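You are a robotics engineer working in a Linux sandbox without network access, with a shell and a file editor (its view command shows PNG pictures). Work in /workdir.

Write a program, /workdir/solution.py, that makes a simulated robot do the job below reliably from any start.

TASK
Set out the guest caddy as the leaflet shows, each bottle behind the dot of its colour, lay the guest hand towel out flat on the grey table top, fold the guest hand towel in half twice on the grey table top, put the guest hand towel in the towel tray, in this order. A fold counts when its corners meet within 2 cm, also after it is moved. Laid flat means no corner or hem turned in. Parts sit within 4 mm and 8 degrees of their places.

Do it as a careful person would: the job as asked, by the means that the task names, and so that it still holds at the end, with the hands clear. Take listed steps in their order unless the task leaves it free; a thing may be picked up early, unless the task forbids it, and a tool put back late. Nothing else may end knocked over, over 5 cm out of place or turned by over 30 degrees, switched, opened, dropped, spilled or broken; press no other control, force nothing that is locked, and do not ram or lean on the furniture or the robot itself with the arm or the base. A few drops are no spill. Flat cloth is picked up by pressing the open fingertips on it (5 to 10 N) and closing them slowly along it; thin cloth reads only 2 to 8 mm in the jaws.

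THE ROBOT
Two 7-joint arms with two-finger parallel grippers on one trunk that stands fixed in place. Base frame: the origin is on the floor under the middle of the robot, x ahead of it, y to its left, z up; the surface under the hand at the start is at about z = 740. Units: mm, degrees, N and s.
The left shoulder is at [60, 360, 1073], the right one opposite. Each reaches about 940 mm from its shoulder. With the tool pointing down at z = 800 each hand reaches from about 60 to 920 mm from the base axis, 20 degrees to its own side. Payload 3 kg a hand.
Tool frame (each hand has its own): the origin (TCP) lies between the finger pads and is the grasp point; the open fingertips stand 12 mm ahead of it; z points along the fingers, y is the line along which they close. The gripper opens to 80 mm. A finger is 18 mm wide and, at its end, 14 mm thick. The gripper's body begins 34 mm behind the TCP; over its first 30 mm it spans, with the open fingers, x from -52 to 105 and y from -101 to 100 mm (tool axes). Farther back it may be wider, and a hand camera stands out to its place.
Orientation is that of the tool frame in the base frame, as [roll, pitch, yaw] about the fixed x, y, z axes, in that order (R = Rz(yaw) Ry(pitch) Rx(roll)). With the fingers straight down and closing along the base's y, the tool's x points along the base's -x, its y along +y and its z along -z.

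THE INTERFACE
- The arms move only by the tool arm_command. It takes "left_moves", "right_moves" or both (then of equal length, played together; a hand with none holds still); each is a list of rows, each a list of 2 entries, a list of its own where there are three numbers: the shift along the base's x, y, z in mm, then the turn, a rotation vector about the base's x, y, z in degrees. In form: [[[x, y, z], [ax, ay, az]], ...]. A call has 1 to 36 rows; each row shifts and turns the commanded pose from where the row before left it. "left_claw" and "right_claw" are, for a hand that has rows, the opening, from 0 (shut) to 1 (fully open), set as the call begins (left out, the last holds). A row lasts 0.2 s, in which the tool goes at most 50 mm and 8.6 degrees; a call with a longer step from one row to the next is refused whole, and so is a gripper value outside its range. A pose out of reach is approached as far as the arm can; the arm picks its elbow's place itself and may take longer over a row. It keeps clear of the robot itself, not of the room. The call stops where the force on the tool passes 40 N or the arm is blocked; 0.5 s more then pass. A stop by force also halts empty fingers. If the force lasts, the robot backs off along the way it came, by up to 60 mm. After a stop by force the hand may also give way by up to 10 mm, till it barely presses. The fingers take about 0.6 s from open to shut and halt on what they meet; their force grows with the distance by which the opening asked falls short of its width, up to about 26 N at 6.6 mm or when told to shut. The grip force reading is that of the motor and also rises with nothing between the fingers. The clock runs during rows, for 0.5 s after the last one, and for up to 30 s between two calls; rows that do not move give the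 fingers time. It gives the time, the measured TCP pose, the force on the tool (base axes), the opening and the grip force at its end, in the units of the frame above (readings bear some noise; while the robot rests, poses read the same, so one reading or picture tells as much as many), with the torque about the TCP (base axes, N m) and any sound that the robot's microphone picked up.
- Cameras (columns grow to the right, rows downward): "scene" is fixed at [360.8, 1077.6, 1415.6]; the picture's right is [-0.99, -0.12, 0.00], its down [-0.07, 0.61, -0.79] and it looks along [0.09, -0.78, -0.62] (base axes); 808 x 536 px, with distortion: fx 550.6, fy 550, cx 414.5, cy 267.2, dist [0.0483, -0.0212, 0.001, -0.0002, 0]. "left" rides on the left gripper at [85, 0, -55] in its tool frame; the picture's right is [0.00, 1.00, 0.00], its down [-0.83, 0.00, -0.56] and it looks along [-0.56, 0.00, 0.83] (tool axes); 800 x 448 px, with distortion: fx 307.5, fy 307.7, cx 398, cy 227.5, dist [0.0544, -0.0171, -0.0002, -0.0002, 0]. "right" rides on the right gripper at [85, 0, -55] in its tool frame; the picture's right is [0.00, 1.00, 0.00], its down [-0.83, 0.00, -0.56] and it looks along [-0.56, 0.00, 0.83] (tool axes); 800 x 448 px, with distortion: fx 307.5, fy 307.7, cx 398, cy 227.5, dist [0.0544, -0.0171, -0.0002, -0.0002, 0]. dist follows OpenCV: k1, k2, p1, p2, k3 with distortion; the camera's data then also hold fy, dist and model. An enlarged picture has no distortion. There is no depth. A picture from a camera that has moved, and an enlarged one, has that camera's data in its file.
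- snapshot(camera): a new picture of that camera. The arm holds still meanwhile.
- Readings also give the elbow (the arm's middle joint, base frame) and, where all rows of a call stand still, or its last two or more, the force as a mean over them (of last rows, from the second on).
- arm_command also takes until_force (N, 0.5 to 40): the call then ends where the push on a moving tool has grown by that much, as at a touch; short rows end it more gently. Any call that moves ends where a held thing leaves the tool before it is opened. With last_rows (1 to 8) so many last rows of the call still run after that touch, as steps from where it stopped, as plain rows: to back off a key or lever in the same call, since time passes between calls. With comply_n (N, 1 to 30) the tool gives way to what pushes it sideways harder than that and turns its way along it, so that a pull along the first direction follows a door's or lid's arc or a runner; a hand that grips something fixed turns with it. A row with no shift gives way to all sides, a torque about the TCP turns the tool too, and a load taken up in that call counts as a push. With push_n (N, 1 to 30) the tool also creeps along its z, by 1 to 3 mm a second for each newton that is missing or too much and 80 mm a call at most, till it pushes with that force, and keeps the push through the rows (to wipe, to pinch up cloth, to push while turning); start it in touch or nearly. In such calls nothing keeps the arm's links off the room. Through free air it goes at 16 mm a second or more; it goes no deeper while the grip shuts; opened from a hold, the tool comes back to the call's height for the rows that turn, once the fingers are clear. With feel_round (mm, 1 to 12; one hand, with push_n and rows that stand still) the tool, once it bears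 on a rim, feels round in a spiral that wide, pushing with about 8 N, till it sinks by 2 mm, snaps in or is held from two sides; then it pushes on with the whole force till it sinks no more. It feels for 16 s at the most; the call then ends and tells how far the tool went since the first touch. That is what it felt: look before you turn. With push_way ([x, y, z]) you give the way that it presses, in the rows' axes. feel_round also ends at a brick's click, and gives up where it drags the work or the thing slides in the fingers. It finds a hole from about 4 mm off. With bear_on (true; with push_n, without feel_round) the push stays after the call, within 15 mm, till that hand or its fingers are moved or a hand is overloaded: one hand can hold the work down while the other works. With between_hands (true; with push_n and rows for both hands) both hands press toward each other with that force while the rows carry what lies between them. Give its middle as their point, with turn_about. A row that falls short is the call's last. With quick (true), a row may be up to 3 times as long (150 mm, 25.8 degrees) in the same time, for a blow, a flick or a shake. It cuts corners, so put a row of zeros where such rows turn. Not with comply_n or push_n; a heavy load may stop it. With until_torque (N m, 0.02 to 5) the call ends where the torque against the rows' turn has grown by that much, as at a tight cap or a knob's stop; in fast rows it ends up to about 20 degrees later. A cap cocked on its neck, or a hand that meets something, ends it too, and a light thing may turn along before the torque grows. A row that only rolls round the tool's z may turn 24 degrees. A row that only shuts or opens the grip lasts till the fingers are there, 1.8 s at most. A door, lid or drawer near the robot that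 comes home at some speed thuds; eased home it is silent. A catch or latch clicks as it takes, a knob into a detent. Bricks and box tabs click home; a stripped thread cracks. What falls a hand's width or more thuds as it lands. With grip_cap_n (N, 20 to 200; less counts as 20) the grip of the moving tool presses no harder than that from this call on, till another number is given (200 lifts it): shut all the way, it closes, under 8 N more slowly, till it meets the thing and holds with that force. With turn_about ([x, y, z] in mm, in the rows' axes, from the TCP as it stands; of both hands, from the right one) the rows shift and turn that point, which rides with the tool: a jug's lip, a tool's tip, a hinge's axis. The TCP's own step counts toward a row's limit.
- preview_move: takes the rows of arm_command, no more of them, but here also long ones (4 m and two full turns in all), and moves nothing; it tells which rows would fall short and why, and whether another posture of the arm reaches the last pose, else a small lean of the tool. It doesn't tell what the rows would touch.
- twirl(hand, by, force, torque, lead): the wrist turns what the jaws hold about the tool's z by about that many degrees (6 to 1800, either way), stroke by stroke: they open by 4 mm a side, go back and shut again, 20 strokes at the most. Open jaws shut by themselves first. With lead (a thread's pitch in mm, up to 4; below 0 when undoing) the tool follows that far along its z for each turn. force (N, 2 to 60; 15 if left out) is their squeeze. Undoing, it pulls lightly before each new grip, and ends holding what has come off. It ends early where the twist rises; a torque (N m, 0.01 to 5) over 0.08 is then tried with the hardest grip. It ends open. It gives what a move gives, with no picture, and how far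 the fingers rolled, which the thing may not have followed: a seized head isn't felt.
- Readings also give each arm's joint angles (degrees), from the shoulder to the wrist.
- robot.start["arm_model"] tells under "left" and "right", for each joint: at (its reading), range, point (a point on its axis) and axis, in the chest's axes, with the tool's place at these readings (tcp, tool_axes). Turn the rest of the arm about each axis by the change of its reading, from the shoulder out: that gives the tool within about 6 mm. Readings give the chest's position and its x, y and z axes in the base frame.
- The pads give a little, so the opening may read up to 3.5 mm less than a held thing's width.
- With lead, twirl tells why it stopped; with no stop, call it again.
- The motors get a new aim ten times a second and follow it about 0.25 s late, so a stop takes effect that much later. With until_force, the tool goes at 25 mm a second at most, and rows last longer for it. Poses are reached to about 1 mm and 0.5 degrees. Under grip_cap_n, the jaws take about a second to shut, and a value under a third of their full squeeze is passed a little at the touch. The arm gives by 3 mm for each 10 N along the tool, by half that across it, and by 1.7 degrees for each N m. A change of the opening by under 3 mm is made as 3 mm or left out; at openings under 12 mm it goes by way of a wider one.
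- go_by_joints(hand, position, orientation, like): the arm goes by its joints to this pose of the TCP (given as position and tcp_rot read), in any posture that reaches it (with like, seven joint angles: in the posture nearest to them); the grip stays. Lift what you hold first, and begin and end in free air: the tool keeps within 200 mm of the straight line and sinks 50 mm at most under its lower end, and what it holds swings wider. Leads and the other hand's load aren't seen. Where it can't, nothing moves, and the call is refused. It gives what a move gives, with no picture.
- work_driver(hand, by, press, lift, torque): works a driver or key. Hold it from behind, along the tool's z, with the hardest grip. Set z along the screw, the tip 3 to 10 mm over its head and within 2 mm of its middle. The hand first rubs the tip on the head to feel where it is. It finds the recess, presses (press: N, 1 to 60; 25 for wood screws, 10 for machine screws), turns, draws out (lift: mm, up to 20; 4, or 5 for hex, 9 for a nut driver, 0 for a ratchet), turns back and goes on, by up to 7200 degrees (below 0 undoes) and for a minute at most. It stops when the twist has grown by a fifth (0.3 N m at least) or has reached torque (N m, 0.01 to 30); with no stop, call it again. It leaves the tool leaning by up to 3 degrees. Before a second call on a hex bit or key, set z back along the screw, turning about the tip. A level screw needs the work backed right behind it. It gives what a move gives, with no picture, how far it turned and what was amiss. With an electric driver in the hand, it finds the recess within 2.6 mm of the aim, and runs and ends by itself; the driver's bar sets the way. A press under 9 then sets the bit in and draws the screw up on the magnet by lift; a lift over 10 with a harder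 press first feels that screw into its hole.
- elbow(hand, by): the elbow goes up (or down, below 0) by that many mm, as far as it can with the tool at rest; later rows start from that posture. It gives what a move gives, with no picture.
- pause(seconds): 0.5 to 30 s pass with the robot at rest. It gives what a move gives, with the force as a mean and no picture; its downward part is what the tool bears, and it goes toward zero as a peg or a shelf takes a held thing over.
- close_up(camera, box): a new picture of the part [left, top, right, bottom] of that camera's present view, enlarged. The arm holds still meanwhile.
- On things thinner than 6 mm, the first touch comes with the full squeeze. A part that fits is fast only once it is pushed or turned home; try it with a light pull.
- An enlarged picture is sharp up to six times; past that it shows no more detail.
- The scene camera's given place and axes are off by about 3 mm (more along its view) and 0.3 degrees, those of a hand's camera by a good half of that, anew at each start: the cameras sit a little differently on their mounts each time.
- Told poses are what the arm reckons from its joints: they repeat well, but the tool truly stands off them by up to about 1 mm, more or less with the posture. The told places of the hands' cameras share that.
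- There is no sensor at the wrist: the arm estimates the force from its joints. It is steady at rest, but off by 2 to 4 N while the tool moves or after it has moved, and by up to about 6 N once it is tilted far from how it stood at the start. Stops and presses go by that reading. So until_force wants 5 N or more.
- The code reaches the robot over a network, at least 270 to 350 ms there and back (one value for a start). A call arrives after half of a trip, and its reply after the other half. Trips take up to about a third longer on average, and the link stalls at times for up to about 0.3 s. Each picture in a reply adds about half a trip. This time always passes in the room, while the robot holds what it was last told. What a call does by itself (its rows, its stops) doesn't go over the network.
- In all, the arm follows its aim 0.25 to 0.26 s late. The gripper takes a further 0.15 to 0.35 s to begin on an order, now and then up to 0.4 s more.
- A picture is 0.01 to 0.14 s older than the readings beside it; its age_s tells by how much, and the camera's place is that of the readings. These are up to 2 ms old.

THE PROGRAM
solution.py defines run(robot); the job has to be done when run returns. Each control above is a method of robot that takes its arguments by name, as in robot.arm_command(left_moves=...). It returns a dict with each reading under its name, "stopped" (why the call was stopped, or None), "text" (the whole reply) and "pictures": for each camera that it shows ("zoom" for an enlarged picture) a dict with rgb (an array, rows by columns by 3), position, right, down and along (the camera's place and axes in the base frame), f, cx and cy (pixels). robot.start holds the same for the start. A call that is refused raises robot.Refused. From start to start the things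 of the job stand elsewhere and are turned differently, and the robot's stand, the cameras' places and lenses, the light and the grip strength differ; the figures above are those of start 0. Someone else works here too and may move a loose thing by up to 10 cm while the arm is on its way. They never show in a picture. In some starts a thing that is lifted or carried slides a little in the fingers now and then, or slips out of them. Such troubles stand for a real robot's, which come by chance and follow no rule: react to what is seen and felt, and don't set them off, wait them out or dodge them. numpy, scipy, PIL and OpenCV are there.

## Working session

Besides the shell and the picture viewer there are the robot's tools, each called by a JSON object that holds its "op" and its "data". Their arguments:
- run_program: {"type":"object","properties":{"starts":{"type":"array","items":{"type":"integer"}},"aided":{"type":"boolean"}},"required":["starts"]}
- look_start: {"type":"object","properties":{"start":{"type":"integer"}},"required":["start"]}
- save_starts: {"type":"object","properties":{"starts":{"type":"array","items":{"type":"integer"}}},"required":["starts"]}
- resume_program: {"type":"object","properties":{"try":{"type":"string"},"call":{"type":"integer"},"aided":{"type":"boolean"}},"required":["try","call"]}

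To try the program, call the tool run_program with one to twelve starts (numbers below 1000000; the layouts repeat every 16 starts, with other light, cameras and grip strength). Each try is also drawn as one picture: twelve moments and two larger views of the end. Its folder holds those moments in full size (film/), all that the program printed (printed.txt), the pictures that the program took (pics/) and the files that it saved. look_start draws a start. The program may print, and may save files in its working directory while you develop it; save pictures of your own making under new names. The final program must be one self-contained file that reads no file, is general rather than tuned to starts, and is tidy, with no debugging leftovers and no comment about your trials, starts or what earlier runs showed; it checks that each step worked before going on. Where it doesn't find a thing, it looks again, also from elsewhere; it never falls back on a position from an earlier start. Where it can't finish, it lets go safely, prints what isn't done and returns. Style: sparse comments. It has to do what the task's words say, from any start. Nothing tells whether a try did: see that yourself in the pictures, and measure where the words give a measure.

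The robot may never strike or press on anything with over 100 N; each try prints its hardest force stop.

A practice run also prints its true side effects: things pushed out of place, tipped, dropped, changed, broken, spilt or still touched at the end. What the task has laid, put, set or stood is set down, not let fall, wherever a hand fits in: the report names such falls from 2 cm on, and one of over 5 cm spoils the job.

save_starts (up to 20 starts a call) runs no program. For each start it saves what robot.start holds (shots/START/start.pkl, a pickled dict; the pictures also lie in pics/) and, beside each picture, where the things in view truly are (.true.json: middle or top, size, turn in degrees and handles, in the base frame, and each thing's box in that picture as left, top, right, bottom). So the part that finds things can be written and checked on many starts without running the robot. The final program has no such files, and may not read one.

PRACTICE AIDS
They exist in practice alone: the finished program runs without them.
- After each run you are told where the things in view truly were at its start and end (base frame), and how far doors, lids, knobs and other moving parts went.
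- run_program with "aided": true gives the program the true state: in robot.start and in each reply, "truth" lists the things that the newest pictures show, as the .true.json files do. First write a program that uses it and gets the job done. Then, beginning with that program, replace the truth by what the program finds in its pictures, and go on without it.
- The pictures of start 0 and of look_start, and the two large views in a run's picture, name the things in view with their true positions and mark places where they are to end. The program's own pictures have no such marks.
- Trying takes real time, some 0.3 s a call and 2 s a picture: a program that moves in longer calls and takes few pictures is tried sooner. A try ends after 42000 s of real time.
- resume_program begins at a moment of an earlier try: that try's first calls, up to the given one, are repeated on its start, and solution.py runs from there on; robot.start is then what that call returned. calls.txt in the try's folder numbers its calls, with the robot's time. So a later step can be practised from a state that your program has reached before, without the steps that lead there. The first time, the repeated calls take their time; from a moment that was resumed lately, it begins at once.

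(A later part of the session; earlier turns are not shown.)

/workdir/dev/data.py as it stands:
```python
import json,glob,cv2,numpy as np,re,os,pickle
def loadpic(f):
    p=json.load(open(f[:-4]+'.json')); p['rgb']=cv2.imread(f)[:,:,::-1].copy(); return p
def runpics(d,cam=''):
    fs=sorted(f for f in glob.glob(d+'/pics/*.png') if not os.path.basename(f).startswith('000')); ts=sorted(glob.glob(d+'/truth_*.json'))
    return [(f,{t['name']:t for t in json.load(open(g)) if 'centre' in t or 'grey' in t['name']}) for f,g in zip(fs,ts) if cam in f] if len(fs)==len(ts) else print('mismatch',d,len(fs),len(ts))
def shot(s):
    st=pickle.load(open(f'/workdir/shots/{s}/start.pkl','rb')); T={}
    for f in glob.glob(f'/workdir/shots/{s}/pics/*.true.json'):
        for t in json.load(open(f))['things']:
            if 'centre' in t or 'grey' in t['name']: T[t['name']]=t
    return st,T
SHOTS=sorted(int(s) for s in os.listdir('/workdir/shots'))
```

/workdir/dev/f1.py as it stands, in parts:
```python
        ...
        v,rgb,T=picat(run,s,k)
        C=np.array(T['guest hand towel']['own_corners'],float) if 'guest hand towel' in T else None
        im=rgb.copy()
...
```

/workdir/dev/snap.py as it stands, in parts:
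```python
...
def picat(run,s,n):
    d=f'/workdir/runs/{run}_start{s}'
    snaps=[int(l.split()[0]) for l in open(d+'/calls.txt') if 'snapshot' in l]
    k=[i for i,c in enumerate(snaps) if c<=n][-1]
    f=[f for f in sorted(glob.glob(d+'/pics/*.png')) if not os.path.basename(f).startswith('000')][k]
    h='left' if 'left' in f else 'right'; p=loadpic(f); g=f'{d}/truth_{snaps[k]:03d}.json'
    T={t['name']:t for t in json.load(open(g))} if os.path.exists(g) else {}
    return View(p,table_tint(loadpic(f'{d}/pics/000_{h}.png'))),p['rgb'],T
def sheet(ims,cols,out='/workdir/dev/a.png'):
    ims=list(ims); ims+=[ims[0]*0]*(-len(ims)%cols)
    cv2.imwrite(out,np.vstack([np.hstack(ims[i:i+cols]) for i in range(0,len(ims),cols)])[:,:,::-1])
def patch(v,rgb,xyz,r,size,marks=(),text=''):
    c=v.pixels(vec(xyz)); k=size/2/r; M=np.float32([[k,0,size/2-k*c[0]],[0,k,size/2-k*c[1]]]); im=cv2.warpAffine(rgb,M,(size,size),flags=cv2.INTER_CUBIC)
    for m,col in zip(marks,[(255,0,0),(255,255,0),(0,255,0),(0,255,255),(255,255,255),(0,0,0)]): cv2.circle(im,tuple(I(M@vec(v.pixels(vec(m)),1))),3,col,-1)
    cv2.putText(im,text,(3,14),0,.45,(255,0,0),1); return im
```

{"op": "run_program", "data": {"starts": [144,145,146,147,150,151,153,154,155,156,158,130], "aided": true}}

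```text
start 144: the program ran to its end; ended at 206 s after 74 calls; force stops 0; side effects: none; picture: runs/037_start144/film.png
truly, at the start (base frame, mm): guest shampoo bottle middle [392.0, -57.0, 786.0], turned -105.0 degrees; guest conditioner bottle middle [401.0, -124.0, 786.0], turned -81.0 degrees; guest lotion bottle middle [530.0, 4.0, 786.0], turned 49.0 degrees; guest beaker middle [419.0, -332.0, 783.0], turned 76.0 degrees; guest soap dish middle [416.0, -207.0, 748.0], turned -90.0 degrees; guest soap middle [389.0, 15.0, 751.0], turned -128.0 degrees; guest toothbrush middle [327.0, -206.0, 761.0], turned -6.0 degrees; guest hand towel middle [465.0, 258.0, 761.0], its own corners [[486.0, 194.0, 743.0], [562.0, 260.0, 743.0], [552.0, 345.0, 743.0], [307.0, 329.0, 744.0]], 29% lying open; grey table top top [638.0, 200.0, 740.0], turned -90.0 degrees; towel tray top [495.0, 592.0, 746.0], turned -86.0 degrees; toothbrush rest middle [331.0, -182.0, 749.0], turned -96.0 degrees; guest caddy middle [592.0, -160.0, 757.0], turned -90.0 degrees; towel tray middle [495.0, 592.0, 757.0], turned -86.0 degrees
truly, at the end (base frame, mm): guest shampoo bottle middle [392.0, -57.0, 786.0], turned -105.0 degrees; guest conditioner bottle middle [401.0, -124.0, 786.0], turned -81.0 degrees; guest lotion bottle middle [530.0, 4.0, 786.0], turned 49.0 degrees; guest beaker middle [419.0, -332.0, 783.0], turned 76.0 degrees; guest soap dish middle [416.0, -207.0, 748.0], turned -90.0 degrees; guest soap middle [389.0, 15.0, 751.0], turned -128.0 degrees; guest toothbrush middle [327.0, -206.0, 761.0], turned -6.0 degrees; guest hand towel middle [549.0, 239.0, 747.0], its own corners [[571.0, 88.0, 743.0], [584.0, 379.0, 743.0], [655.0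, 386.0, 745.0], [646.0, 91.0, 749.0]], 51% lying open; grey table top top [638.0, 200.0, 740.0], turned -90.0 degrees; towel tray top [495.0, 592.0, 746.0], turned -86.0 degrees

start 145: the program ran to its end; ended at 221 s after 93 calls; force stops 0; side effects: none; picture: runs/037_start145/film.png
truly, at the start (base frame, mm): guest shampoo bottle middle [536.0, -304.0, 786.0], turned -77.0 degrees; guest conditioner bottle middle [527.0, -399.0, 786.0], turned -119.0 degrees; guest lotion bottle middle [709.0, -120.0, 786.0], turned 60.0 degrees; guest beaker middle [669.0, -528.0, 783.0], turned -93.0 degrees; guest soap dish middle [504.0, -160.0, 748.0], turned -106.0 degrees; guest soap middle [586.0, -470.0, 751.0], turned -98.0 degrees; guest toothbrush middle [471.0, -354.0, 761.0], turned 4.0 degrees; guest hand towel middle [665.0, 56.0, 762.0], its own corners [[708.0, -6.0, 743.0], [769.0, 61.0, 743.0], [714.0, 187.0, 743.0], [489.0, 79.0, 751.0]], 32% lying open; grey table top top [738.0, 0.0, 740.0], turned -90.0 degrees; towel tray top [702.0, 367.0, 746.0], turned -100.0 degrees; toothbrush rest middle [470.0, -330.0, 749.0], turned -86.0 degrees; towel tray middle [702.0, 367.0, 757.0], turned -100.0 degrees; guest caddy middle [692.0, -360.0, 757.0], turned -90.0 degrees
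truly, at the end (base frame, mm): guest shampoo bottle middle [536.0, -304.0, 786.0], turned -77.0 degrees; guest conditioner bottle middle [527.0, -399.0, 786.0], turned -119.0 degrees; guest lotion bottle middle [709.0, -120.0, 786.0], turned 60.0 degrees; guest beaker middle [669.0, -528.0, 783.0], turned -93.0 degrees; guest soap dish middle [504.0, -160.0, 748.0], turned -106.0 degrees; guest soap middle [586.0, -470.0, 751.0], turned -98.0 degrees; guest toothbrush middle [471.0, -354.0, 761.0], turned 4.0 degrees; guest hand towel middle [701.0, 354.0, 759.0], its own corners [[817.0, 414.0, 759.0], [815.0, 400.0, 754.0], [808.0, 397.0, 749.0], [808.0, 380.0, 778.0]], 28% lying open; grey table top top [738.0, 0.0, 740.0], turned -90.0 degrees; towel tray top [702.0, 367.0, 746.0], turned -100.0 degrees; towel tray middle [702.0, 367.0, 757.0], turned -100.0 degrees

start 146: the program ran to its end; ended at 233 s after 95 calls; force stops 0; side effects: none; picture: runs/037_start146/film.png
truly, at the start (base frame, mm): guest shampoo bottle middle [456.0, -272.0, 786.0], turned -75.0 degrees; guest conditioner bottle middle [504.0, -356.0, 786.0], turned -73.0 degrees; guest lotion bottle middle [627.0, -190.0, 786.0], turned 150.0 degrees; guest beaker middle [405.0, -534.0, 783.0], turned -145.0 degrees; guest soap dish middle [499.0, -125.0, 748.0], turned 168.0 degrees; guest soap middle [524.0, -474.0, 751.0], turned 98.0 degrees; guest toothbrush middle [399.0, -397.0, 761.0], turned 2.0 degrees; guest hand towel middle [534.0, -11.0, 763.0], its own corners [[572.0, -74.0, 743.0], [634.0, 4.0, 743.0], [595.0, 107.0, 743.0], [361.0, 25.0, 748.0]], 31% lying open; grey table top top [688.0, 0.0, 740.0], turned -90.0 degrees; towel tray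 top [576.0, 376.0, 746.0], turned -85.0 degrees; toothbrush rest middle [400.0, -373.0, 749.0], turned -88.0 degrees; towel tray middle [576.0, 376.0, 757.0], turned -85.0 degrees; guest caddy middle [642.0, -360.0, 757.0], turned -90.0 degrees
truly, at the end (base frame, mm): guest shampoo bottle middle [456.0, -272.0, 786.0], turned -75.0 degrees; guest conditioner bottle middle [504.0, -356.0, 786.0], turned -73.0 degrees; guest lotion bottle middle [627.0, -190.0, 786.0], turned 150.0 degrees; guest beaker middle [405.0, -534.0, 783.0], turned -145.0 degrees; guest soap dish middle [499.0, -125.0, 748.0], turned 168.0 degrees; guest soap middle [524.0, -474.0, 751.0], turned 98.0 degrees; guest toothbrush middle [399.0, -397.0, 761.0], turned 2.0 degrees; guest hand towel middle [580.0, 361.0, 759.0], its own corners [[681.0, 445.0, 756.0], [688.0, 433.0, 749.0], [652.0, 438.0, 749.0], [667.0, 409.0, 776.0]], 26% lying open; grey table top top [688.0, 0.0, 740.0], turned -90.0 degrees; towel tray top [576.0, 376.0, 746.0], turned -85.0 degrees; towel tray middle [576.0, 376.0, 757.0], turned -85.0 degrees

start 147: the program ran to its end; ended at 239 s after 93 calls; force stops 0; side effects: none; picture: runs/037_start147/film.png
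truly, at the start (base frame, mm): guest shampoo bottle middle [403.0, -168.0, 786.0], turned -92.0 degrees; guest conditioner bottle middle [491.0, -310.0, 786.0], turned -75.0 degrees; guest lotion bottle middle [489.0, -104.0, 786.0], turned 80.0 degrees; guest beaker middle [482.0, -374.0, 783.0], turned 179.0 degrees; guest soap dish middle [374.0, -439.0, 748.0], turned 0.0 degrees; guest soap middle [457.0, -239.0, 751.0], turned -39.0 degrees; guest toothbrush middle [331.0, -274.0, 761.0], turned -35.0 degrees; guest hand towel middle [467.0, 102.0, 761.0], its own corners [[466.0, 32.0, 743.0], [560.0, 66.0, 743.0], [583.0, 159.0, 743.0], [339.0, 221.0, 748.0]], 30% lying open; grey table top top [638.0, 100.0, 740.0], turned -90.0 degrees; caddy leaflet middle [802.0, -173.0, 873.0], turned -92.0 degrees; guest caddy middle [592.0, -260.0, 757.0], turned -90.0 degrees; toothbrush rest middle [345.0, -255.0, 749.0], turned -125.0 degrees; towel tray middle [488.0, 505.0, 757.0], turned -81.0 degrees
truly, at the end (base frame, mm): guest shampoo bottle middle [403.0, -168.0, 786.0], turned -92.0 degrees; guest conditioner bottle middle [491.0, -310.0, 786.0], turned -75.0 degrees; guest lotion bottle middle [489.0, -104.0, 786.0], turned 80.0 degrees; guest beaker middle [482.0, -374.0, 783.0], turned 179.0 degrees; guest soap dish middle [374.0, -439.0, 748.0], turned 0.0 degrees; guest soap middle [457.0, -239.0, 751.0], turned -39.0 degrees; guest toothbrush middle [331.0, -274.0, 761.0], turned -35.0 degrees; guest hand towel middle [479.0, 493.0, 763.0], its own corners [[595.0, 579.0, 754.0], [493.0, 487.0, 749.0], [589.0, 536.0, 749.0], [595.0, 572.0, 749.0]], 28% lying open; grey table top top [638.0, 100.0, 740.0], turned -90.0 degrees; towel tray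 middle [488.0, 505.0, 757.0], turned -81.0 degrees

start 150: the program ran to its end; ended at 233 s after 92 calls; force stops 0; side effects: none; picture: runs/037_start150/film.png
truly, at the start (base frame, mm): guest shampoo bottle middle [527.0, -347.0, 786.0], turned -116.0 degrees; guest conditioner bottle middle [572.0, -422.0, 786.0], turned -62.0 degrees; guest lotion bottle middle [544.0, -259.0, 786.0], turned -116.0 degrees; guest beaker middle [485.0, -512.0, 783.0], turned -132.0 degrees; guest soap dish middle [505.0, -194.0, 748.0], turned -174.0 degrees; guest soap middle [613.0, -581.0, 751.0], turned -149.0 degrees; guest toothbrush middle [460.0, -369.0, 761.0], turned 8.0 degrees; guest hand towel middle [559.0, 25.0, 762.0], its own corners [[569.0, -43.0, 743.0], [658.0, 7.0, 743.0], [660.0, 98.0, 743.0], [413.0, 118.0, 752.0]], 30% lying open; grey table top top [738.0, 0.0, 740.0], turned -90.0 degrees; towel tray top [644.0, 352.0, 746.0], turned -68.0 degrees; toothbrush rest middle [458.0, -345.0, 749.0], turned -82.0 degrees; towel tray middle [644.0, 352.0, 757.0], turned -68.0 degrees; guest caddy middle [692.0, -360.0, 757.0], turned -90.0 degrees
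truly, at the end (base frame, mm): guest shampoo bottle middle [527.0, -347.0, 786.0], turned -116.0 degrees; guest conditioner bottle middle [572.0, -422.0, 786.0], turned -62.0 degrees; guest lotion bottle middle [544.0, -259.0, 786.0], turned -116.0 degrees; guest beaker middle [485.0, -512.0, 783.0], turned -132.0 degrees; guest soap dish middle [505.0, -194.0, 748.0], turned -174.0 degrees; guest soap middle [613.0, -581.0, 751.0], turned -149.0 degrees; guest toothbrush middle [460.0, -369.0, 761.0], turned 8.0 degrees; guest hand towel middle [639.0, 336.0, 762.0], its own corners [[728.0, 446.0, 754.0], [661.0, 328.0, 749.0], [724.0, 421.0, 749.0], [722.0, 444.0, 749.0]], 28% lying open; grey table top top [738.0, 0.0, 740.0], turned -90.0 degrees; towel tray top [644.0, 352.0, 746.0], turned -68.0 degrees; towel tray middle [644.0, 352.0, 757.0], turned -68.0 degrees

start 151: the program ran to its end; ended at 249 s after 94 calls; force stops 0; side effects: none; picture: runs/037_start151/film.png
truly, at the start (base frame, mm): guest shampoo bottle middle [517.0, -238.0, 786.0], turned -74.0 degrees; guest conditioner bottle middle [457.0, -206.0, 786.0], turned -107.0 degrees; guest lotion bottle middle [632.0, -84.0, 786.0], turned -81.0 degrees; guest beaker middle [518.0, -423.0, 783.0], turned -135.0 degrees; guest soap dish middle [443.0, -84.0, 748.0], turned -19.0 degrees; guest soap middle [459.0, -317.0, 751.0], turned -97.0 degrees; guest toothbrush middle [390.0, -254.0, 761.0], turned 3.0 degrees; guest hand towel middle [560.0, 168.0, 761.0], its own corners [[583.0, 101.0, 743.0], [658.0, 165.0, 743.0], [643.0, 267.0, 743.0], [400.0, 240.0, 750.0]], 31% lying open; grey table top top [688.0, 100.0, 740.0], turned -90.0 degrees; towel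 tray top [634.0, 421.0, 746.0], turned -79.0 degrees; guest caddy middle [642.0, -260.0, 757.0], turned -90.0 degrees; towel tray middle [634.0, 421.0, 757.0], turned -79.0 degrees; toothbrush rest middle [390.0, -230.0, 749.0], turned -87.0 degrees; caddy leaflet middle [878.0, -207.0, 873.0], turned -90.0 degrees
truly, at the end (base frame, mm): guest shampoo bottle middle [517.0, -238.0, 786.0], turned -74.0 degrees; guest conditioner bottle middle [457.0, -206.0, 786.0], turned -107.0 degrees; guest lotion bottle middle [632.0, -84.0, 786.0], turned -81.0 degrees; guest beaker middle [518.0, -423.0, 783.0], turned -135.0 degrees; guest soap dish middle [443.0, -84.0, 748.0], turned -19.0 degrees; guest soap middle [459.0, -317.0, 751.0], turned -97.0 degrees; guest toothbrush middle [390.0, -254.0, 761.0], turned 3.0 degrees; guest hand towel middle [638.0, 406.0, 761.0], its own corners [[734.0, 436.0, 749.0], [736.0, 498.0, 752.0], [732.0, 489.0, 749.0], [732.0, 468.0, 749.0]], 28% lying open; grey table top top [688.0, 100.0, 740.0], turned -90.0 degrees; towel tray top [634.0, 421.0, 746.0], turned -79.0 degrees; towel tray middle [634.0, 421.0, 757.0], turned -79.0 degrees

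start 153: the program ran to its end; ended at 224 s after 93 calls; force stops 0; side effects: none; picture: runs/037_start153/film.png
truly, at the start (base frame, mm): guest shampoo bottle middle [537.0, -326.0, 786.0], turned -88.0 degrees; guest conditioner bottle middle [518.0, -406.0, 786.0], turned -104.0 degrees; guest lotion bottle middle [649.0, -196.0, 786.0], turned -76.0 degrees; guest beaker middle [404.0, -519.0, 783.0], turned -141.0 degrees; guest soap dish middle [461.0, -320.0, 748.0], turned -79.0 degrees; guest soap middle [451.0, -432.0, 751.0], turned -84.0 degrees; guest toothbrush middle [380.0, -381.0, 761.0], turned -10.0 degrees; guest hand towel middle [541.0, -5.0, 762.0], its own corners [[577.0, -67.0, 743.0], [646.0, 13.0, 743.0], [619.0, 90.0, 743.0], [368.0, 38.0, 750.0]], 31% lying open; grey table top top [688.0, 0.0, 740.0], turned -90.0 degrees; towel tray top [629.0, 373.0, 746.0], turned -69.0 degrees; guest caddy middle [642.0, -360.0, 757.0], turned -90.0 degrees; toothbrush rest middle [385.0, -357.0, 749.0], turned -100.0 degrees; caddy leaflet middle [885.0, -298.0, 873.0], turned -94.0 degrees; towel tray middle [629.0, 373.0, 757.0], turned -69.0 degrees
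truly, at the end (base frame, mm): guest shampoo bottle middle [537.0, -326.0, 786.0], turned -88.0 degrees; guest conditioner bottle middle [518.0, -406.0, 786.0], turned -104.0 degrees; guest lotion bottle middle [649.0, -196.0, 786.0], turned -76.0 degrees; guest beaker middle [404.0, -519.0, 783.0], turned -141.0 degrees; guest soap dish middle [461.0, -320.0, 748.0], turned -79.0 degrees; guest soap middle [451.0, -432.0, 751.0], turned -84.0 degrees; guest toothbrush middle [380.0, -381.0, 761.0], turned -10.0 degrees; guest hand towel middle [557.0, 314.0, 762.0], its own corners [[696.0, 447.0, 752.0], [679.0, 472.0, 749.0], [514.0, 230.0, 743.0], [435.0, 157.0, 771.0]], 41% lying open; grey table top top [688.0, 0.0, 740.0], turned -90.0 degrees; towel tray top [629.0, 373.0, 746.0], turned -69.0 degrees; towel tray middle [629.0, 373.0, 757.0], turned -69.0 degrees

start 154: the program ran to its end; ended at 237 s after 93 calls; force stops 0; side effects: none; picture: runs/037_start154/film.png
truly, at the start (base frame, mm): guest shampoo bottle middle [525.0, -312.0, 786.0], turned -56.0 degrees; guest conditioner bottle middle [574.0, -410.0, 786.0], turned -112.0 degrees; guest lotion bottle middle [462.0, -221.0, 786.0], turned 67.0 degrees; guest beaker middle [473.0, -513.0, 783.0], turned -128.0 degrees; guest soap dish middle [558.0, -151.0, 748.0], turned 177.0 degrees; guest soap middle [648.0, -562.0, 751.0], turned -40.0 degrees; guest toothbrush middle [443.0, -365.0, 761.0], turned -14.0 degrees; guest hand towel middle [576.0, -14.0, 762.0], its own corners [[592.0, -81.0, 743.0], [677.0, -26.0, 743.0], [666.0, 76.0, 743.0], [423.0, 66.0, 747.0]], 29% lying open; grey table top top [738.0, 0.0, 740.0], turned -90.0 degrees; towel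 tray top [710.0, 375.0, 746.0], turned -68.0 degrees; guest caddy middle [692.0, -360.0, 757.0], turned -90.0 degrees; toothbrush rest middle [450.0, -342.0, 749.0], turned -104.0 degrees; towel tray middle [710.0, 375.0, 757.0], turned -68.0 degrees; caddy leaflet middle [965.0, -326.0, 873.0], turned -90.0 degrees
truly, at the end (base frame, mm): guest shampoo bottle middle [525.0, -312.0, 786.0], turned -56.0 degrees; guest conditioner bottle middle [574.0, -410.0, 786.0], turned -112.0 degrees; guest lotion bottle middle [462.0, -221.0, 786.0], turned 67.0 degrees; guest beaker middle [473.0, -513.0, 783.0], turned -128.0 degrees; guest soap dish middle [558.0, -151.0, 748.0], turned 177.0 degrees; guest soap middle [648.0, -562.0, 751.0], turned -40.0 degrees; guest toothbrush middle [443.0, -365.0, 761.0], turned -14.0 degrees; guest hand towel middle [701.0, 348.0, 765.0], its own corners [[778.0, 465.0, 749.0], [694.0, 357.0, 749.0], [703.0, 421.0, 754.0], [701.0, 433.0, 752.0]], 25% lying open; grey table top top [738.0, 0.0, 740.0], turned -90.0 degrees; towel tray top [710.0, 375.0, 746.0], turned -68.0 degrees; towel tray middle [710.0, 375.0, 757.0], turned -68.0 degrees

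start 155: the program ran to its end; ended at 239 s after 93 calls; force stops 0; side effects: none; picture: runs/037_start155/film.png
truly, at the start (base frame, mm): guest shampoo bottle middle [463.0, -386.0, 786.0], turned -68.0 degrees; guest conditioner bottle middle [537.0, -498.0, 786.0], turned 90.0 degrees; guest lotion bottle middle [633.0, -244.0, 786.0], turned -102.0 degrees; guest beaker middle [435.0, -598.0, 783.0], turned -54.0 degrees; guest soap dish middle [478.0, -240.0, 748.0], turned -113.0 degrees; guest soap middle [613.0, -631.0, 751.0], turned 162.0 degrees; guest toothbrush middle [398.0, -417.0, 761.0], turned -5.0 degrees; guest hand towel middle [600.0, -21.0, 762.0], its own corners [[631.0, -81.0, 743.0], [697.0, -11.0, 743.0], [682.0, 72.0, 743.0], [441.0, 40.0, 752.0]], 29% lying open; grey table top top [688.0, -50.0, 740.0], turned -90.0 degrees; towel tray top [575.0, 300.0, 746.0], turned -113.0 degrees; towel tray middle [575.0, 300.0, 757.0], turned -113.0 degrees; toothbrush rest middle [401.0, -393.0, 749.0], turned -95.0 degrees; guest caddy middle [642.0, -410.0, 757.0], turned -90.0 degrees
truly, at the end (base frame, mm): guest shampoo bottle middle [463.0, -386.0, 786.0], turned -68.0 degrees; guest conditioner bottle middle [537.0, -498.0, 786.0], turned 90.0 degrees; guest lotion bottle middle [633.0, -244.0, 786.0], turned -102.0 degrees; guest beaker middle [435.0, -598.0, 783.0], turned -54.0 degrees; guest soap dish middle [478.0, -240.0, 748.0], turned -113.0 degrees; guest soap middle [613.0, -631.0, 751.0], turned 162.0 degrees; guest toothbrush middle [398.0, -417.0, 761.0], turned -5.0 degrees; guest hand towel middle [570.0, 291.0, 759.0], its own corners [[675.0, 287.0, 749.0], [699.0, 308.0, 760.0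], [689.0, 321.0, 756.0], [685.0, 315.0, 751.0]], 28% lying open; grey table top top [688.0, -50.0, 740.0], turned -90.0 degrees; towel tray top [575.0, 300.0, 746.0], turned -113.0 degrees; towel tray middle [575.0, 300.0, 757.0], turned -113.0 degrees; toothbrush rest middle [401.0, -393.0, 749.0], turned -95.0 degrees

start 156: the program ran to its end; ended at 248 s after 101 calls; force stops 0; side effects: none; picture: runs/037_start156/film.png
truly, at the start (base frame, mm): guest shampoo bottle middle [420.0, -263.0, 786.0], turned 42.0 degrees; guest conditioner bottle middle [478.0, -254.0, 786.0], turned -104.0 degrees; guest lotion bottle middle [578.0, -95.0, 786.0], turned -59.0 degrees; guest beaker middle [452.0, -367.0, 783.0], turned 167.0 degrees; guest soap dish middle [427.0, -493.0, 748.0], turned 138.0 degrees; guest soap middle [363.0, -28.0, 751.0], turned 154.0 degrees; guest toothbrush middle [329.0, -253.0, 761.0], turned -23.0 degrees; guest hand towel middle [524.0, 149.0, 762.0], its own corners [[556.0, 87.0, 743.0], [619.0, 161.0, 743.0], [591.0, 258.0, 743.0], [350.0, 191.0, 750.0]], 31% lying open; grey table top top [638.0, 100.0, 740.0], turned -90.0 degrees; towel tray top [583.0, 475.0, 746.0], turned -76.0 degrees; guest caddy middle [592.0, -260.0, 757.0], turned -90.0 degrees; caddy leaflet middle [795.0, -218.0, 873.0], turned -83.0 degrees; toothbrush rest middle [339.0, -232.0, 749.0], turned -113.0 degrees
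truly, at the end (base frame, mm): guest shampoo bottle middle [420.0, -263.0, 786.0], turned 42.0 degrees; guest conditioner bottle middle [478.0, -254.0, 786.0], turned -104.0 degrees; guest beaker middle [452.0, -367.0, 783.0], turned 167.0 degrees; guest soap dish middle [427.0, -493.0, 748.0], turned 138.0 degrees; guest soap middle [363.0, -28.0, 751.0], turned 154.0 degrees; guest toothbrush middle [329.0, -253.0, 761.0], turned -23.0 degrees; guest hand towel middle [544.0, 464.0, 763.0], its own corners [[654.0, 491.0, 750.0], [639.0, 551.0, 749.0], [533.0, 567.0, 777.0], [577.0, 492.0, 749.0]], 30% lying open; towel tray top [583.0, 475.0, 746.0], turned -76.0 degrees; towel tray middle [583.0, 475.0, 757.0], turned -76.0 degrees

start 158: the program ran to its end; ended at 258 s after 101 calls; force stops 0; side effects: none; picture: runs/037_start158/film.png
truly, at the start (base frame, mm): guest shampoo bottle middle [348.0, -100.0, 786.0], turned -17.0 degrees; guest conditioner bottle middle [383.0, -300.0, 786.0], turned -146.0 degrees; guest lotion bottle middle [438.0, -33.0, 786.0], turned 175.0 degrees; guest beaker middle [305.0, -399.0, 783.0], turned -75.0 degrees; guest soap dish middle [352.0, -14.0, 748.0], turned -147.0 degrees; guest soap middle [342.0, -167.0, 751.0], turned 94.0 degrees; guest toothbrush middle [287.0, -214.0, 761.0], turned 0.0 degrees; guest hand towel middle [445.0, 213.0, 761.0], its own corners [[448.0, 145.0, 743.0], [541.0, 188.0, 743.0], [555.0, 268.0, 743.0], [309.0, 320.0, 748.0]], 30% lying open; grey table top top [588.0, 150.0, 740.0], turned -90.0 degrees; towel tray top [449.0, 557.0, 746.0], turned -61.0 degrees; caddy leaflet middle [765.0, -162.0, 873.0], turned -89.0 degrees; guest caddy middle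 [542.0, -210.0, 757.0], turned -90.0 degrees; towel tray middle [449.0, 557.0, 757.0], turned -61.0 degrees
truly, at the end (base frame, mm): guest shampoo bottle middle [348.0, -100.0, 786.0], turned -17.0 degrees; guest conditioner bottle middle [383.0, -300.0, 786.0], turned -146.0 degrees; guest lotion bottle middle [438.0, -33.0, 786.0], turned 175.0 degrees; guest beaker middle [305.0, -399.0, 783.0], turned -75.0 degrees; guest soap dish middle [352.0, -14.0, 748.0], turned -147.0 degrees; guest soap middle [342.0, -167.0, 751.0], turned 94.0 degrees; guest toothbrush middle [287.0, -214.0, 761.0], turned 0.0 degrees; guest hand towel middle [449.0, 546.0, 758.0], its own corners [[516.0, 661.0, 758.0], [530.0, 614.0, 749.0], [515.0, 638.0, 749.0], [511.0, 658.0, 752.0]], 28% lying open; grey table top top [588.0, 150.0, 740.0], turned -90.0 degrees; towel tray top [449.0, 557.0, 746.0], turned -61.0 degrees; towel tray middle [449.0, 557.0, 757.0], turned -61.0 degrees

start 130: the program ran to its end; ended at 295 s after 116 calls; force stops 0; side effects: none; picture: runs/037_start130/film.png
truly, at the start (base frame, mm): guest shampoo bottle middle [456.0, -272.0, 786.0], turned -75.0 degrees; guest conditioner bottle middle [504.0, -356.0, 786.0], turned -73.0 degrees; guest lotion bottle middle [627.0, -190.0, 786.0], turned 150.0 degrees; guest beaker middle [405.0, -535.0, 783.0], turned -145.0 degrees; guest soap dish middle [499.0, -126.0, 748.0], turned 168.0 degrees; guest soap middle [523.0, -475.0, 751.0], turned 98.0 degrees; guest toothbrush middle [399.0, -397.0, 761.0], turned 2.0 degrees; guest hand towel middle [534.0, -11.0, 763.0], its own corners [[572.0, -74.0, 743.0], [634.0, 3.0, 743.0], [595.0, 107.0, 743.0], [361.0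, 25.0, 748.0]], 31% lying open; grey table top top [688.0, 0.0, 740.0], turned -90.0 degrees; towel tray top [577.0, 376.0, 746.0], turned -85.0 degrees; toothbrush rest middle [400.0, -373.0, 749.0], turned -88.0 degrees; guest caddy middle [642.0, -360.0, 757.0], turned -90.0 degrees; towel tray middle [577.0, 376.0, 757.0], turned -85.0 degrees
truly, at the end (base frame, mm): guest shampoo bottle middle [456.0, -272.0, 786.0], turned -75.0 degrees; guest conditioner bottle middle [504.0, -356.0, 786.0], turned -73.0 degrees; guest lotion bottle middle [627.0, -190.0, 786.0], turned 150.0 degrees; guest beaker middle [405.0, -535.0, 783.0], turned -145.0 degrees; guest soap middle [523.0, -475.0, 751.0], turned 98.0 degrees; guest toothbrush middle [399.0, -397.0, 761.0], turned 2.0 degrees; guest hand towel middle [570.0, 353.0, 762.0], its own corners [[618.0, 419.0, 769.0], [541.0, 271.0, 770.0], [690.0, 406.0, 749.0], [684.0, 446.0, 758.0]], 29% lying open; towel tray top [577.0, 376.0, 746.0], turned -85.0 degrees; towel tray middle [577.0, 376.0, 757.0], turned -85.0 degrees
```

```bash
cd /workdir; for d in runs/037_*; do echo "== $d"; grep -E "LAYOUT|true middle|^P1|ridge|pinched|hanging|laid|ERR|CRASH|lost|SHORT" $d/log.txt | sed 's/\] \[\[[0-9]*, -*[0-9]*, 7[0-9][0-9], .*//' | cut -c1-150; done
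```

```text
== runs/037_start130
LAYOUT 2 None
true middle off [0, -1] [-1, 2]
P1 2.5 60
56 160.9 ridge [4.4, 4.4] [([4.1, 3.9], 8), ([4.5, 4.0], 5)
    pinched [[366, 8, -3], [375, -289, -3], [3, -297, -3]] [371, 230, 746]
    hanging [[31, 4, -2], [48, -289, -1], [35, -294, -2]] [545, 229, 777]
    laid [[48, 8, 0], [60, -288, 0], [22, -290, 0]] [515, 222, 743]
66 185.7 ERR1 [50, 7, 0] [38, 2, 0] True
97 253.3 ERR2 [[44, 9, 3], [40, 41, 24], [-33, 3, 42]] 82
116 294.7 ERR3 [[161, 121, 9], [158, 161, 18], [90, 140, 29]] 226
== runs/037_start144
LAYOUT 0 None
true middle off [2, -3] [-1, 2]
P1 2.5 50
64 179.3 ridge [4.6, 4.3] [([4.2, 4.2], 10), ([5.1, 5.0], 4)
    pinched [[368, 2, -1], [364, -293, 5], [-10, -296, -2]] [381, 438, 747]
    hanging [[31, 9, -4], [45, -283, -1], [15, -293, -5]] [623, 380, 778]
    laid [[72, 7, 2], [64, -288, 6], [-12, -291, 0]] [583, 379, 743]
74 205.9 ERR1 [71, 7, 2] [75, 3, 6] True
== runs/037_start145
LAYOUT 1 None
true middle off [-1, -1] [1, 2]
P1 1.5 40
35 101.1 ridge [4.5, 4.5] [([4.3, 3.9], 7), ([5.0, 4.9], 9)
    pinched [[378, 1, 0], [381, -296, 0], [1, -294, 5]] [434, 219, 743]
    hanging [[8, -2, 2], [22, -294, -1], [4, -294, 1]] [612, 215, 772]
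    laid [[10, -2, 5], [7, -299, 6], [1, -298, 0]] [592, 216, 743]
45 124.0 ERR1 [9, -2, 5] [7, -1, 6] True
75 180.2 ERR2 [[9, -3, 8], [19, 12, 14], [4, -17, 36]] 33
93 220.4 ERR3 [[6, 4, 14], [6, 18, 19], [3, -17, 38]] 35
== runs/037_start146
LAYOUT 2 None
true middle off [-4, 0] [-1, 2]
P1 2.5 60
38 109.0 ridge [5.1, 4.6] [([3.9, 3.9], 7), ([4.8, 4.8], 8)
    pinched [[365, 2, 0], [376, -295, 0], [9, -297, 2]] [390, 229, 743]
    hanging [[24, -8, -3], [42, -299, -5], [27, -294, -3]] [552, 238, 778]
    laid [[25, -8, 1], [37, -304, 5], [25, -297, 0]] [518, 242, 743]
48 133.9 ERR1 [25, -7, 1] [10, -8, 5] True
77 191.7 ERR2 [[25, -6, 3], [21, 11, 12], [11, -25, 32]] 37
95 231.9 ERR3 [[35, -8, 9], [29, 4, 16], [12, -30, 36]] 39
== runs/037_start147
LAYOUT 3 {'push': 10}
true middle off [-1, 1] [-1, 5]
P1 1.5 50
41 115.2 ridge [4.7, 4.5] [([3.8, 3.6], 11), ([4.8, 4.5], 7)
    pinched [[376, -12, 1], [357, -309, -1], [-12, -295, 0]] [439, 360, 744]
    hanging [[9, 3, -1], [4, -292, 3], [-13, -295, 0]] [606, 310, 773]
    laid [[36, 1, 2], [24, -293, 0], [-21, -295, 0]] [570, 313, 743]
51 139.1 ERR1 [37, 1, 3] [39, -1, 0] True
true middle off [37, 2]
59 163.9 ridge [12.7, 10.1] [([7.8, 7.7], 10), ([9.0, 8.8], 10)
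    pinched [[-39, -1, 0], [-12, 259, 0], [24, 257, 2]] [589, 35, 743]
    hanging [[-14, 24, -13], [0, 47, -8], [13, 70, -1]] [602, 284, 769]
    laid [[1, 41, 0], [8, 74, 0], [16, 84, 5]] [604, 228, 743]
75 198.2 ERR2 [[0, 41, 3], [7, 74, 3], [14, 85, 8]] 86
93 238.5 ERR3 [[103, 33, 9], [114, 68, 9], [115, 75, 14]] 137
== runs/037_start150
LAYOUT 6 {'push': 10, 'roll': 36, 'low': 44, 'wipe': 0, 'open': 50}
true middle off [-1, 0] [-2, 2]
P1 2.5 50
43 116.1 ridge [4.5, 4.5] [([4.4, 4.2], 10), ([4.9, 4.7], 8)
    pinched [[373, -1, 3], [369, -298, 0], [-3, -295, 0]] [409, 172, 743]
    hanging [[11, 4, -2], [28, -289, 2], [2, -292, 1]] [594, 163, 774]
    laid [[39, 2, 2], [36, -294, 0], [-3, -294, 0]] [573, 166, 743]
53 139.1 ERR1 [40, 0, 3] [38, -1, 0] True
true middle off [37, -1]
60 158.9 ridge [12.8, 9.4] [([8.5, 8.5], 10), ([9.6, 9.5], 13)
    pinched [[-37, 0, 0], [-25, 261, 0], [12, 260, 2]] [608, -113, 743]
    hanging [[-19, 12, -14], [-12, 40, -11], [4, 65, -3]] [614, 141, 769]
    laid [[-15, 46, 0], [-4, 66, 0], [1, 71, 7]] [623, 98, 743]
75 196.5 ERR2 [[-15, 46, 3], [-4, 66, 3], [1, 71, 10]] 71
CRASH Traceback (most recent call last):
    if T.transfer(o,tray[:,3],[tray[:,0],-tray[:,0]]): o=T.look(4); T.inspect(o); log(SPY.n,SPY.t,'ERR3',*state(T))
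== runs/037_start151
LAYOUT 7 {'gap': 36, 'z': 4.5}
true middle off [0, -3] [2, 0]
P1 1.5 40
40 119.0 ridge [4.8, 4.6] [([3.9, 3.7], 10), ([4.4, 4.1], 10)
    pinched [[378, -7, 0], [373, -304, 0], [-8, -297, 1]] [346, 274, 743]
    hanging [[15, 0, 2], [24, -291, -3], [9, -296, -1]] [541, 266, 774]
    laid [[9, 1, 6], [4, -295, 5], [-5, -298, 0]] [526, 266, 743]
50 143.3 ERR1 [10, 1, 6] [9, 3, 5] True
true middle off [11, 0]
62 175.2 ridge [7.6, 9.4] [([8.0, 8.1], 11), ([8.6, 8.6], 3)
    pinched [[-9, -2, -5], [-4, 263, -5], [6, 263, 1]] [512, -14, 748]
    hanging [[-6, 11, -5], [-7, 32, -11], [3, 55, -3]] [512, 227, 766]
    laid [[-10, 30, 0], [-14, 55, 0], [-4, 63, 3]] [511, 211, 743]
75 205.6 ERR2 [[-8, 32, 3], [-11, 57, 3], [-1, 65, 6]] 65
94 248.2 ERR3 [[4, 32, 9], [8, 52, 9], [13, 61, 12]] 62
== runs/037_start153
LAYOUT 9 {'gap': 36, 'z': 4.5, 'roll': 36, 'low': 44, 'wipe': 0, 'open': 50}
true middle off [-1, -3] [0, 1]
P1 1.5 50
38 104.1 ridge [4.6, 4.7] [([4.0, 4.0], 10), ([4.2, 4.4], 9)
    pinched [[366, 0, 0], [368, -297, 0], [-4, -296, 4]] [388, 173, 743]
    hanging [[15, -3, 1], [26, -294, -1], [13, -294, -1]] [558, 178, 774]
    laid [[11, -1, 5], [13, -297, 6], [7, -296, 0]] [527, 179, 743]
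48 127.4 ERR1 [11, -1, 6] [6, -2, 6] True
true middle off [10, -2]
57 150.9 ridge [2.8, 6.4] [([8.0, 8.0], 11), ([8.6, 8.6], 7)
    pinched [[-6, 1, -6], [-19, 272, -6], [-9, 270, -1]] [522, -104, 749]
    hanging [[-153, -105, -21], [-91, 32, -25], [-27, 24, -24]] [524, 151, 768]
    laid [[-124, -131, 3], [-79, 26, 0], [-18, 6, 0]] [514, 150, 743]
  SHORT 66 168.4 right hand out of reach, approached as far as the arm can row 3 (row 3: the arm would meet the other arm; short by 28.0 mm and 0.0 de
72 182.5 ERR2 [[-119, -142, 4], [-75, 14, 3], [-16, -1, 3]] 185
CRASH Traceback (most recent call last):
    if T.transfer(o,tray[:,3],[tray[:,0],-tray[:,0]]): o=T.look(4); T.inspect(o); log(SPY.n,SPY.t,'ERR3',*state(T))
== runs/037_start154
LAYOUT 10 {'gap': 64, 'z': 4.5}
true middle off [-1, -2] [-4, -1]
P1 2.5 40
43 119.4 ridge [4.5, 4.5] [([4.4, 4.4], 8), ([4.3, 4.2], 5)
    pinched [[377, 0, -8], [372, -297, -11], [-8, -297, -10]] [413, 192, 754]
    hanging [[22, 3, -6], [27, -293, -4], [2, -296, -4]] [630, 192, 779]
    laid [[78, 4, 2], [71, -293, 0], [-4, -293, 0]] [587, 190, 743]
54 143.8 ERR1 [78, -1, 2] [73, -5, 0] True
true middle off [72, -6]
63 169.2 ridge [6.1, 8.0] [([6.7, 6.7], 4), ([9.7, 9.4], 6)
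    pinched [[-73, -1, 0], [-57, 254, 0], [20, 249, 2]] [645, -85, 743]
    hanging [[-41, 12, -18], [-28, 21, -15], [20, 33, -7]] [645, 168, 775]
    laid [[-15, 124, 0], [-20, 137, 0], [47, 137, 4]] [628, 51, 743]
77 202.3 ERR2 [[-9, 125, 3], [-16, 142, 3], [50, 139, 8]] 148
CRASH Traceback (most recent call last):
    if T.transfer(o,tray[:,3],[tray[:,0],-tray[:,0]]): o=T.look(4); T.inspect(o); log(SPY.n,SPY.t,'ERR3',*state(T))
== runs/037_start155
LAYOUT 11 {'gap': 64, 'z': 4.5, 'roll': 36, 'low': 44, 'wipe': 0, 'open': 50}
true middle off [-1, -6] [0, 0]
P1 1.5 60
40 110.7 ridge [4.9, 4.9] [([4.3, 4.1], 10), ([4.6, 4.5], 11)
    pinched [[363, -2, 0], [363, -299, 0], [-3, -293, 10]] [400, 128, 743]
    hanging [[12, -1, 3], [28, -292, 1], [8, -290, 2]] [569, 130, 772]
    laid [[10, 0, 6], [10, -297, 6], [2, -295, 0]] [537, 131, 743]
50 132.9 ERR1 [9, 0, 6] [8, -1, 6] True
true middle off [11, -2]
59 158.3 ridge [10.3, 10.4] [([8.0, 8.1], 9), ([9.6, 9.5], 9)
    pinched [[-13, -14, -8], [-17, 236, -8], [-8, 235, -2]] [538, -127, 751]
    hanging [[-16, 8, -15], [-18, 21, -19], [-11, 35, -6]] [535, 121, 775]
    laid [[-15, 34, 1], [-15, 44, 6], [-4, 37, 13]] [534, 87, 743]
74 197.1 ERR2 [[-15, 34, 4], [-15, 45, 9], [-4, 37, 16]] 47
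93 237.9 ERR3 [[-2, 30, 11], [0, 37, 16], [14, 29, 20]] 37
== runs/037_start156
LAYOUT 12 {'z': 3, 'off': 6}
true middle off [0, -4] [-4, -1]
P1 2.5 50
40 114.7 ridge [4.8, 4.4] [([4.4, 4.2], 9), ([4.7, 4.7], 6)
    pinched [[368, -14, 0], [360, -311, 0], [-16, -299, 1]] [379, 336, 743]
    hanging [[21, -4, 3], [15, -297, 0], [6, -298, 1]] [602, 319, 773]
    laid [[7, -3, 6], [-2, -299, 5], [-11, -300, 0]] [584, 321, 743]
51 142.6 ERR1 [7, -2, 6] [8, 1, 5] True
true middle off [10, 0]
69 176.1 ridge [4.8, 9.6] [([10.0, 9.9], 16), ([8.7, 8.7], 12)
    pinched [[-8, 0, -6], [2, 256, -6], [8, 254, 0]] [567, 47, 749]
    hanging [[-105, -66, -19], [-71, 25, -21], [-10, 63, -5]] [574, 290, 764]
    laid [[-111, -57, 0], [-66, 28, -1], [-6, 79, 0]] [567, 249, 743]
83 207.8 ERR2 [[-108, -64, 3], [-67, 24, 2], [-8, 78, 3]] 174
101 247.9 ERR3 [[-74, 20, 9], [-99, 103, 37], [0, 62, 9]] 143
== runs/037_start158
LAYOUT 14 {'z': 3, 'roll': 36, 'low': 44, 'wipe': 0, 'open': 50}
true middle off [-4, -4] [-3, 2]
P1 2.5 60
46 125.5 ridge [4.3, 4.6] [([4.2, 4.2], 9), ([4.0, 3.9], 6)
    pinched [[368, 3, 3], [369, -294, 0], [6, -292, 7]] [383, 378, 743]
    hanging [[6, 1, 0], [20, -290, 5], [-1, -289, 6]] [641, 377, 772]
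    laid [[9, 0, 6], [14, -288, 2], [-20, -286, -3]] [610, 381, 746]
56 150.0 ERR1 [5, 1, 6] [34, -1, 2] True
true middle off [21, -3]
69 179.1 ridge [9.4, 10.0] [([8.9, 8.8], 12), ([9.1, 9.1], 8)
    pinched [[-3, 2, -6], [-11, 253, -3], [-5, 253, 3]] [631, 109, 749]
    hanging [[-13, 27, -12], [-10, 44, -7], [-2, 50, -3]] [622, 366, 770]
    laid [[-8, 33, 0], [-11, 56, 4], [-2, 56, 11]] [624, 332, 743]
83 217.9 ERR2 [[-8, 33, 3], [-11, 56, 7], [-2, 56, 14]] 57
101 257.1 ERR3 [[-2, 28, 9], [4, 48, 12], [10, 48, 18]] 49
```

```bash
cd /workdir/dev; grep -E "pinch|INSP|sight" ../runs/037_start145/log.txt ../runs/037_start146/log.txt | cut -c1-220; ls ../runs/037_start145/film; python - <<'E'
from snap import *
ims=[]
for s,ns in ((145,(73,75,91,93)),(146,(75,77,93,95))):
    for n in ns:
        v,rgb,T=picat('037',s,n); C=np.array(T['guest hand towel']['own_corners'],float)
        ims.append(patch(v,rgb,C.mean(0)-(25,20,0),110 if n in ns[1::2] else 70,400,C,f'{s} {n}'))
sheet(ims,4)
E
```

```text
../runs/037_start145/log.txt:17 42.1 pinch -> True  L1/1 d34 gap[4.5, 3.8] [([4.1, 1.8], 4), ([7.2, 4.9], 4)] pitch[0, 24] at[[688, 174], [502, 79]] 
../runs/037_start145/log.txt:    pinched [[378, 1, 0], [381, -296, 0], [1, -294, 5]] [434, 219, 743]
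../runs/037_start145/log.txt:57 148.5 pinch -> True  L2/2 d56 gap[11.9, 14.0] [([7.9, 1.9], 5), ([10.1, 3.9], 2)] pitch[6, 24] at[[566, -72], [391, -56]] 
../runs/037_start145/log.txt:64  sight 25 [[1, 0], [5, -2]] jaw [[[17, 3, 4], [9, 2, 12]], []] [9.4, 13.6]
../runs/037_start145/log.txt:75 180.2 INSP table [12, 36] [[9, -3, 8], [19, 12, 14], [4, -17, 36]] 33 [209, 161, 209, 138]
../runs/037_start145/log.txt:84 196.9 pinch -> True  L4/4 d66 gap[16.4] [([15.6, 2.4], 3)] pitch[0] at[[580, 160]] 
../runs/037_start145/log.txt:93 220.4 INSP tray [3, 39] [[6, 4, 14], [6, 18, 19], [3, -17, 38]] 35 [214, 164, 198, 154]
../runs/037_start146/log.txt:19 48.4 pinch -> True  L1/1 d34 gap[4.5, 4.3] [([3.7, 1.1], 5), ([6.9, 4.6], 4)] pitch[0, 24] at[[570, 97], [378, 26]] 
../runs/037_start146/log.txt:    pinched [[365, 2, 0], [376, -295, 0], [9, -297, 2]] [390, 229, 743]
../runs/037_start146/log.txt:60 160.2 pinch -> True  L2/2 d56 gap[9.0, 8.5] [([8.0, 2.0], 3), ([10.4, 4.7], 4)] pitch[6, 24] at[[518, -38], [344, -46]] 
../runs/037_start146/log.txt:66  sight 25 [[-1, 4], [-6, -1]] jaw [[[16, 3, 3], [1, 3, 15]], []] [8.5, 7.5]
../runs/037_start146/log.txt:77 191.7 INSP table [18, 36] [[25, -6, 3], [21, 11, 12], [11, -25, 32]] 37 [209, 159, 205, 145]
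../runs/037_start146/log.txt:86 209.7 pinch -> True  L4/4 d66 gap[17.0] [([15.7, 2.5], 7)] pitch[0] at[[487, 195]] 
../runs/037_start146/log.txt:95 231.9 INSP tray [23, 38] [[35, -8, 9], [29, 4, 16], [12, -30, 36]] 39 [212, 159, 208, 148]
00_0s.png
01_14s.png
02_36s.png
03_50s.png
04_71s.png
05_89s.png
06_112s.png
07_134s.png
08_151s.png
09_170s.png
10_202s.png
11_221s.png
```

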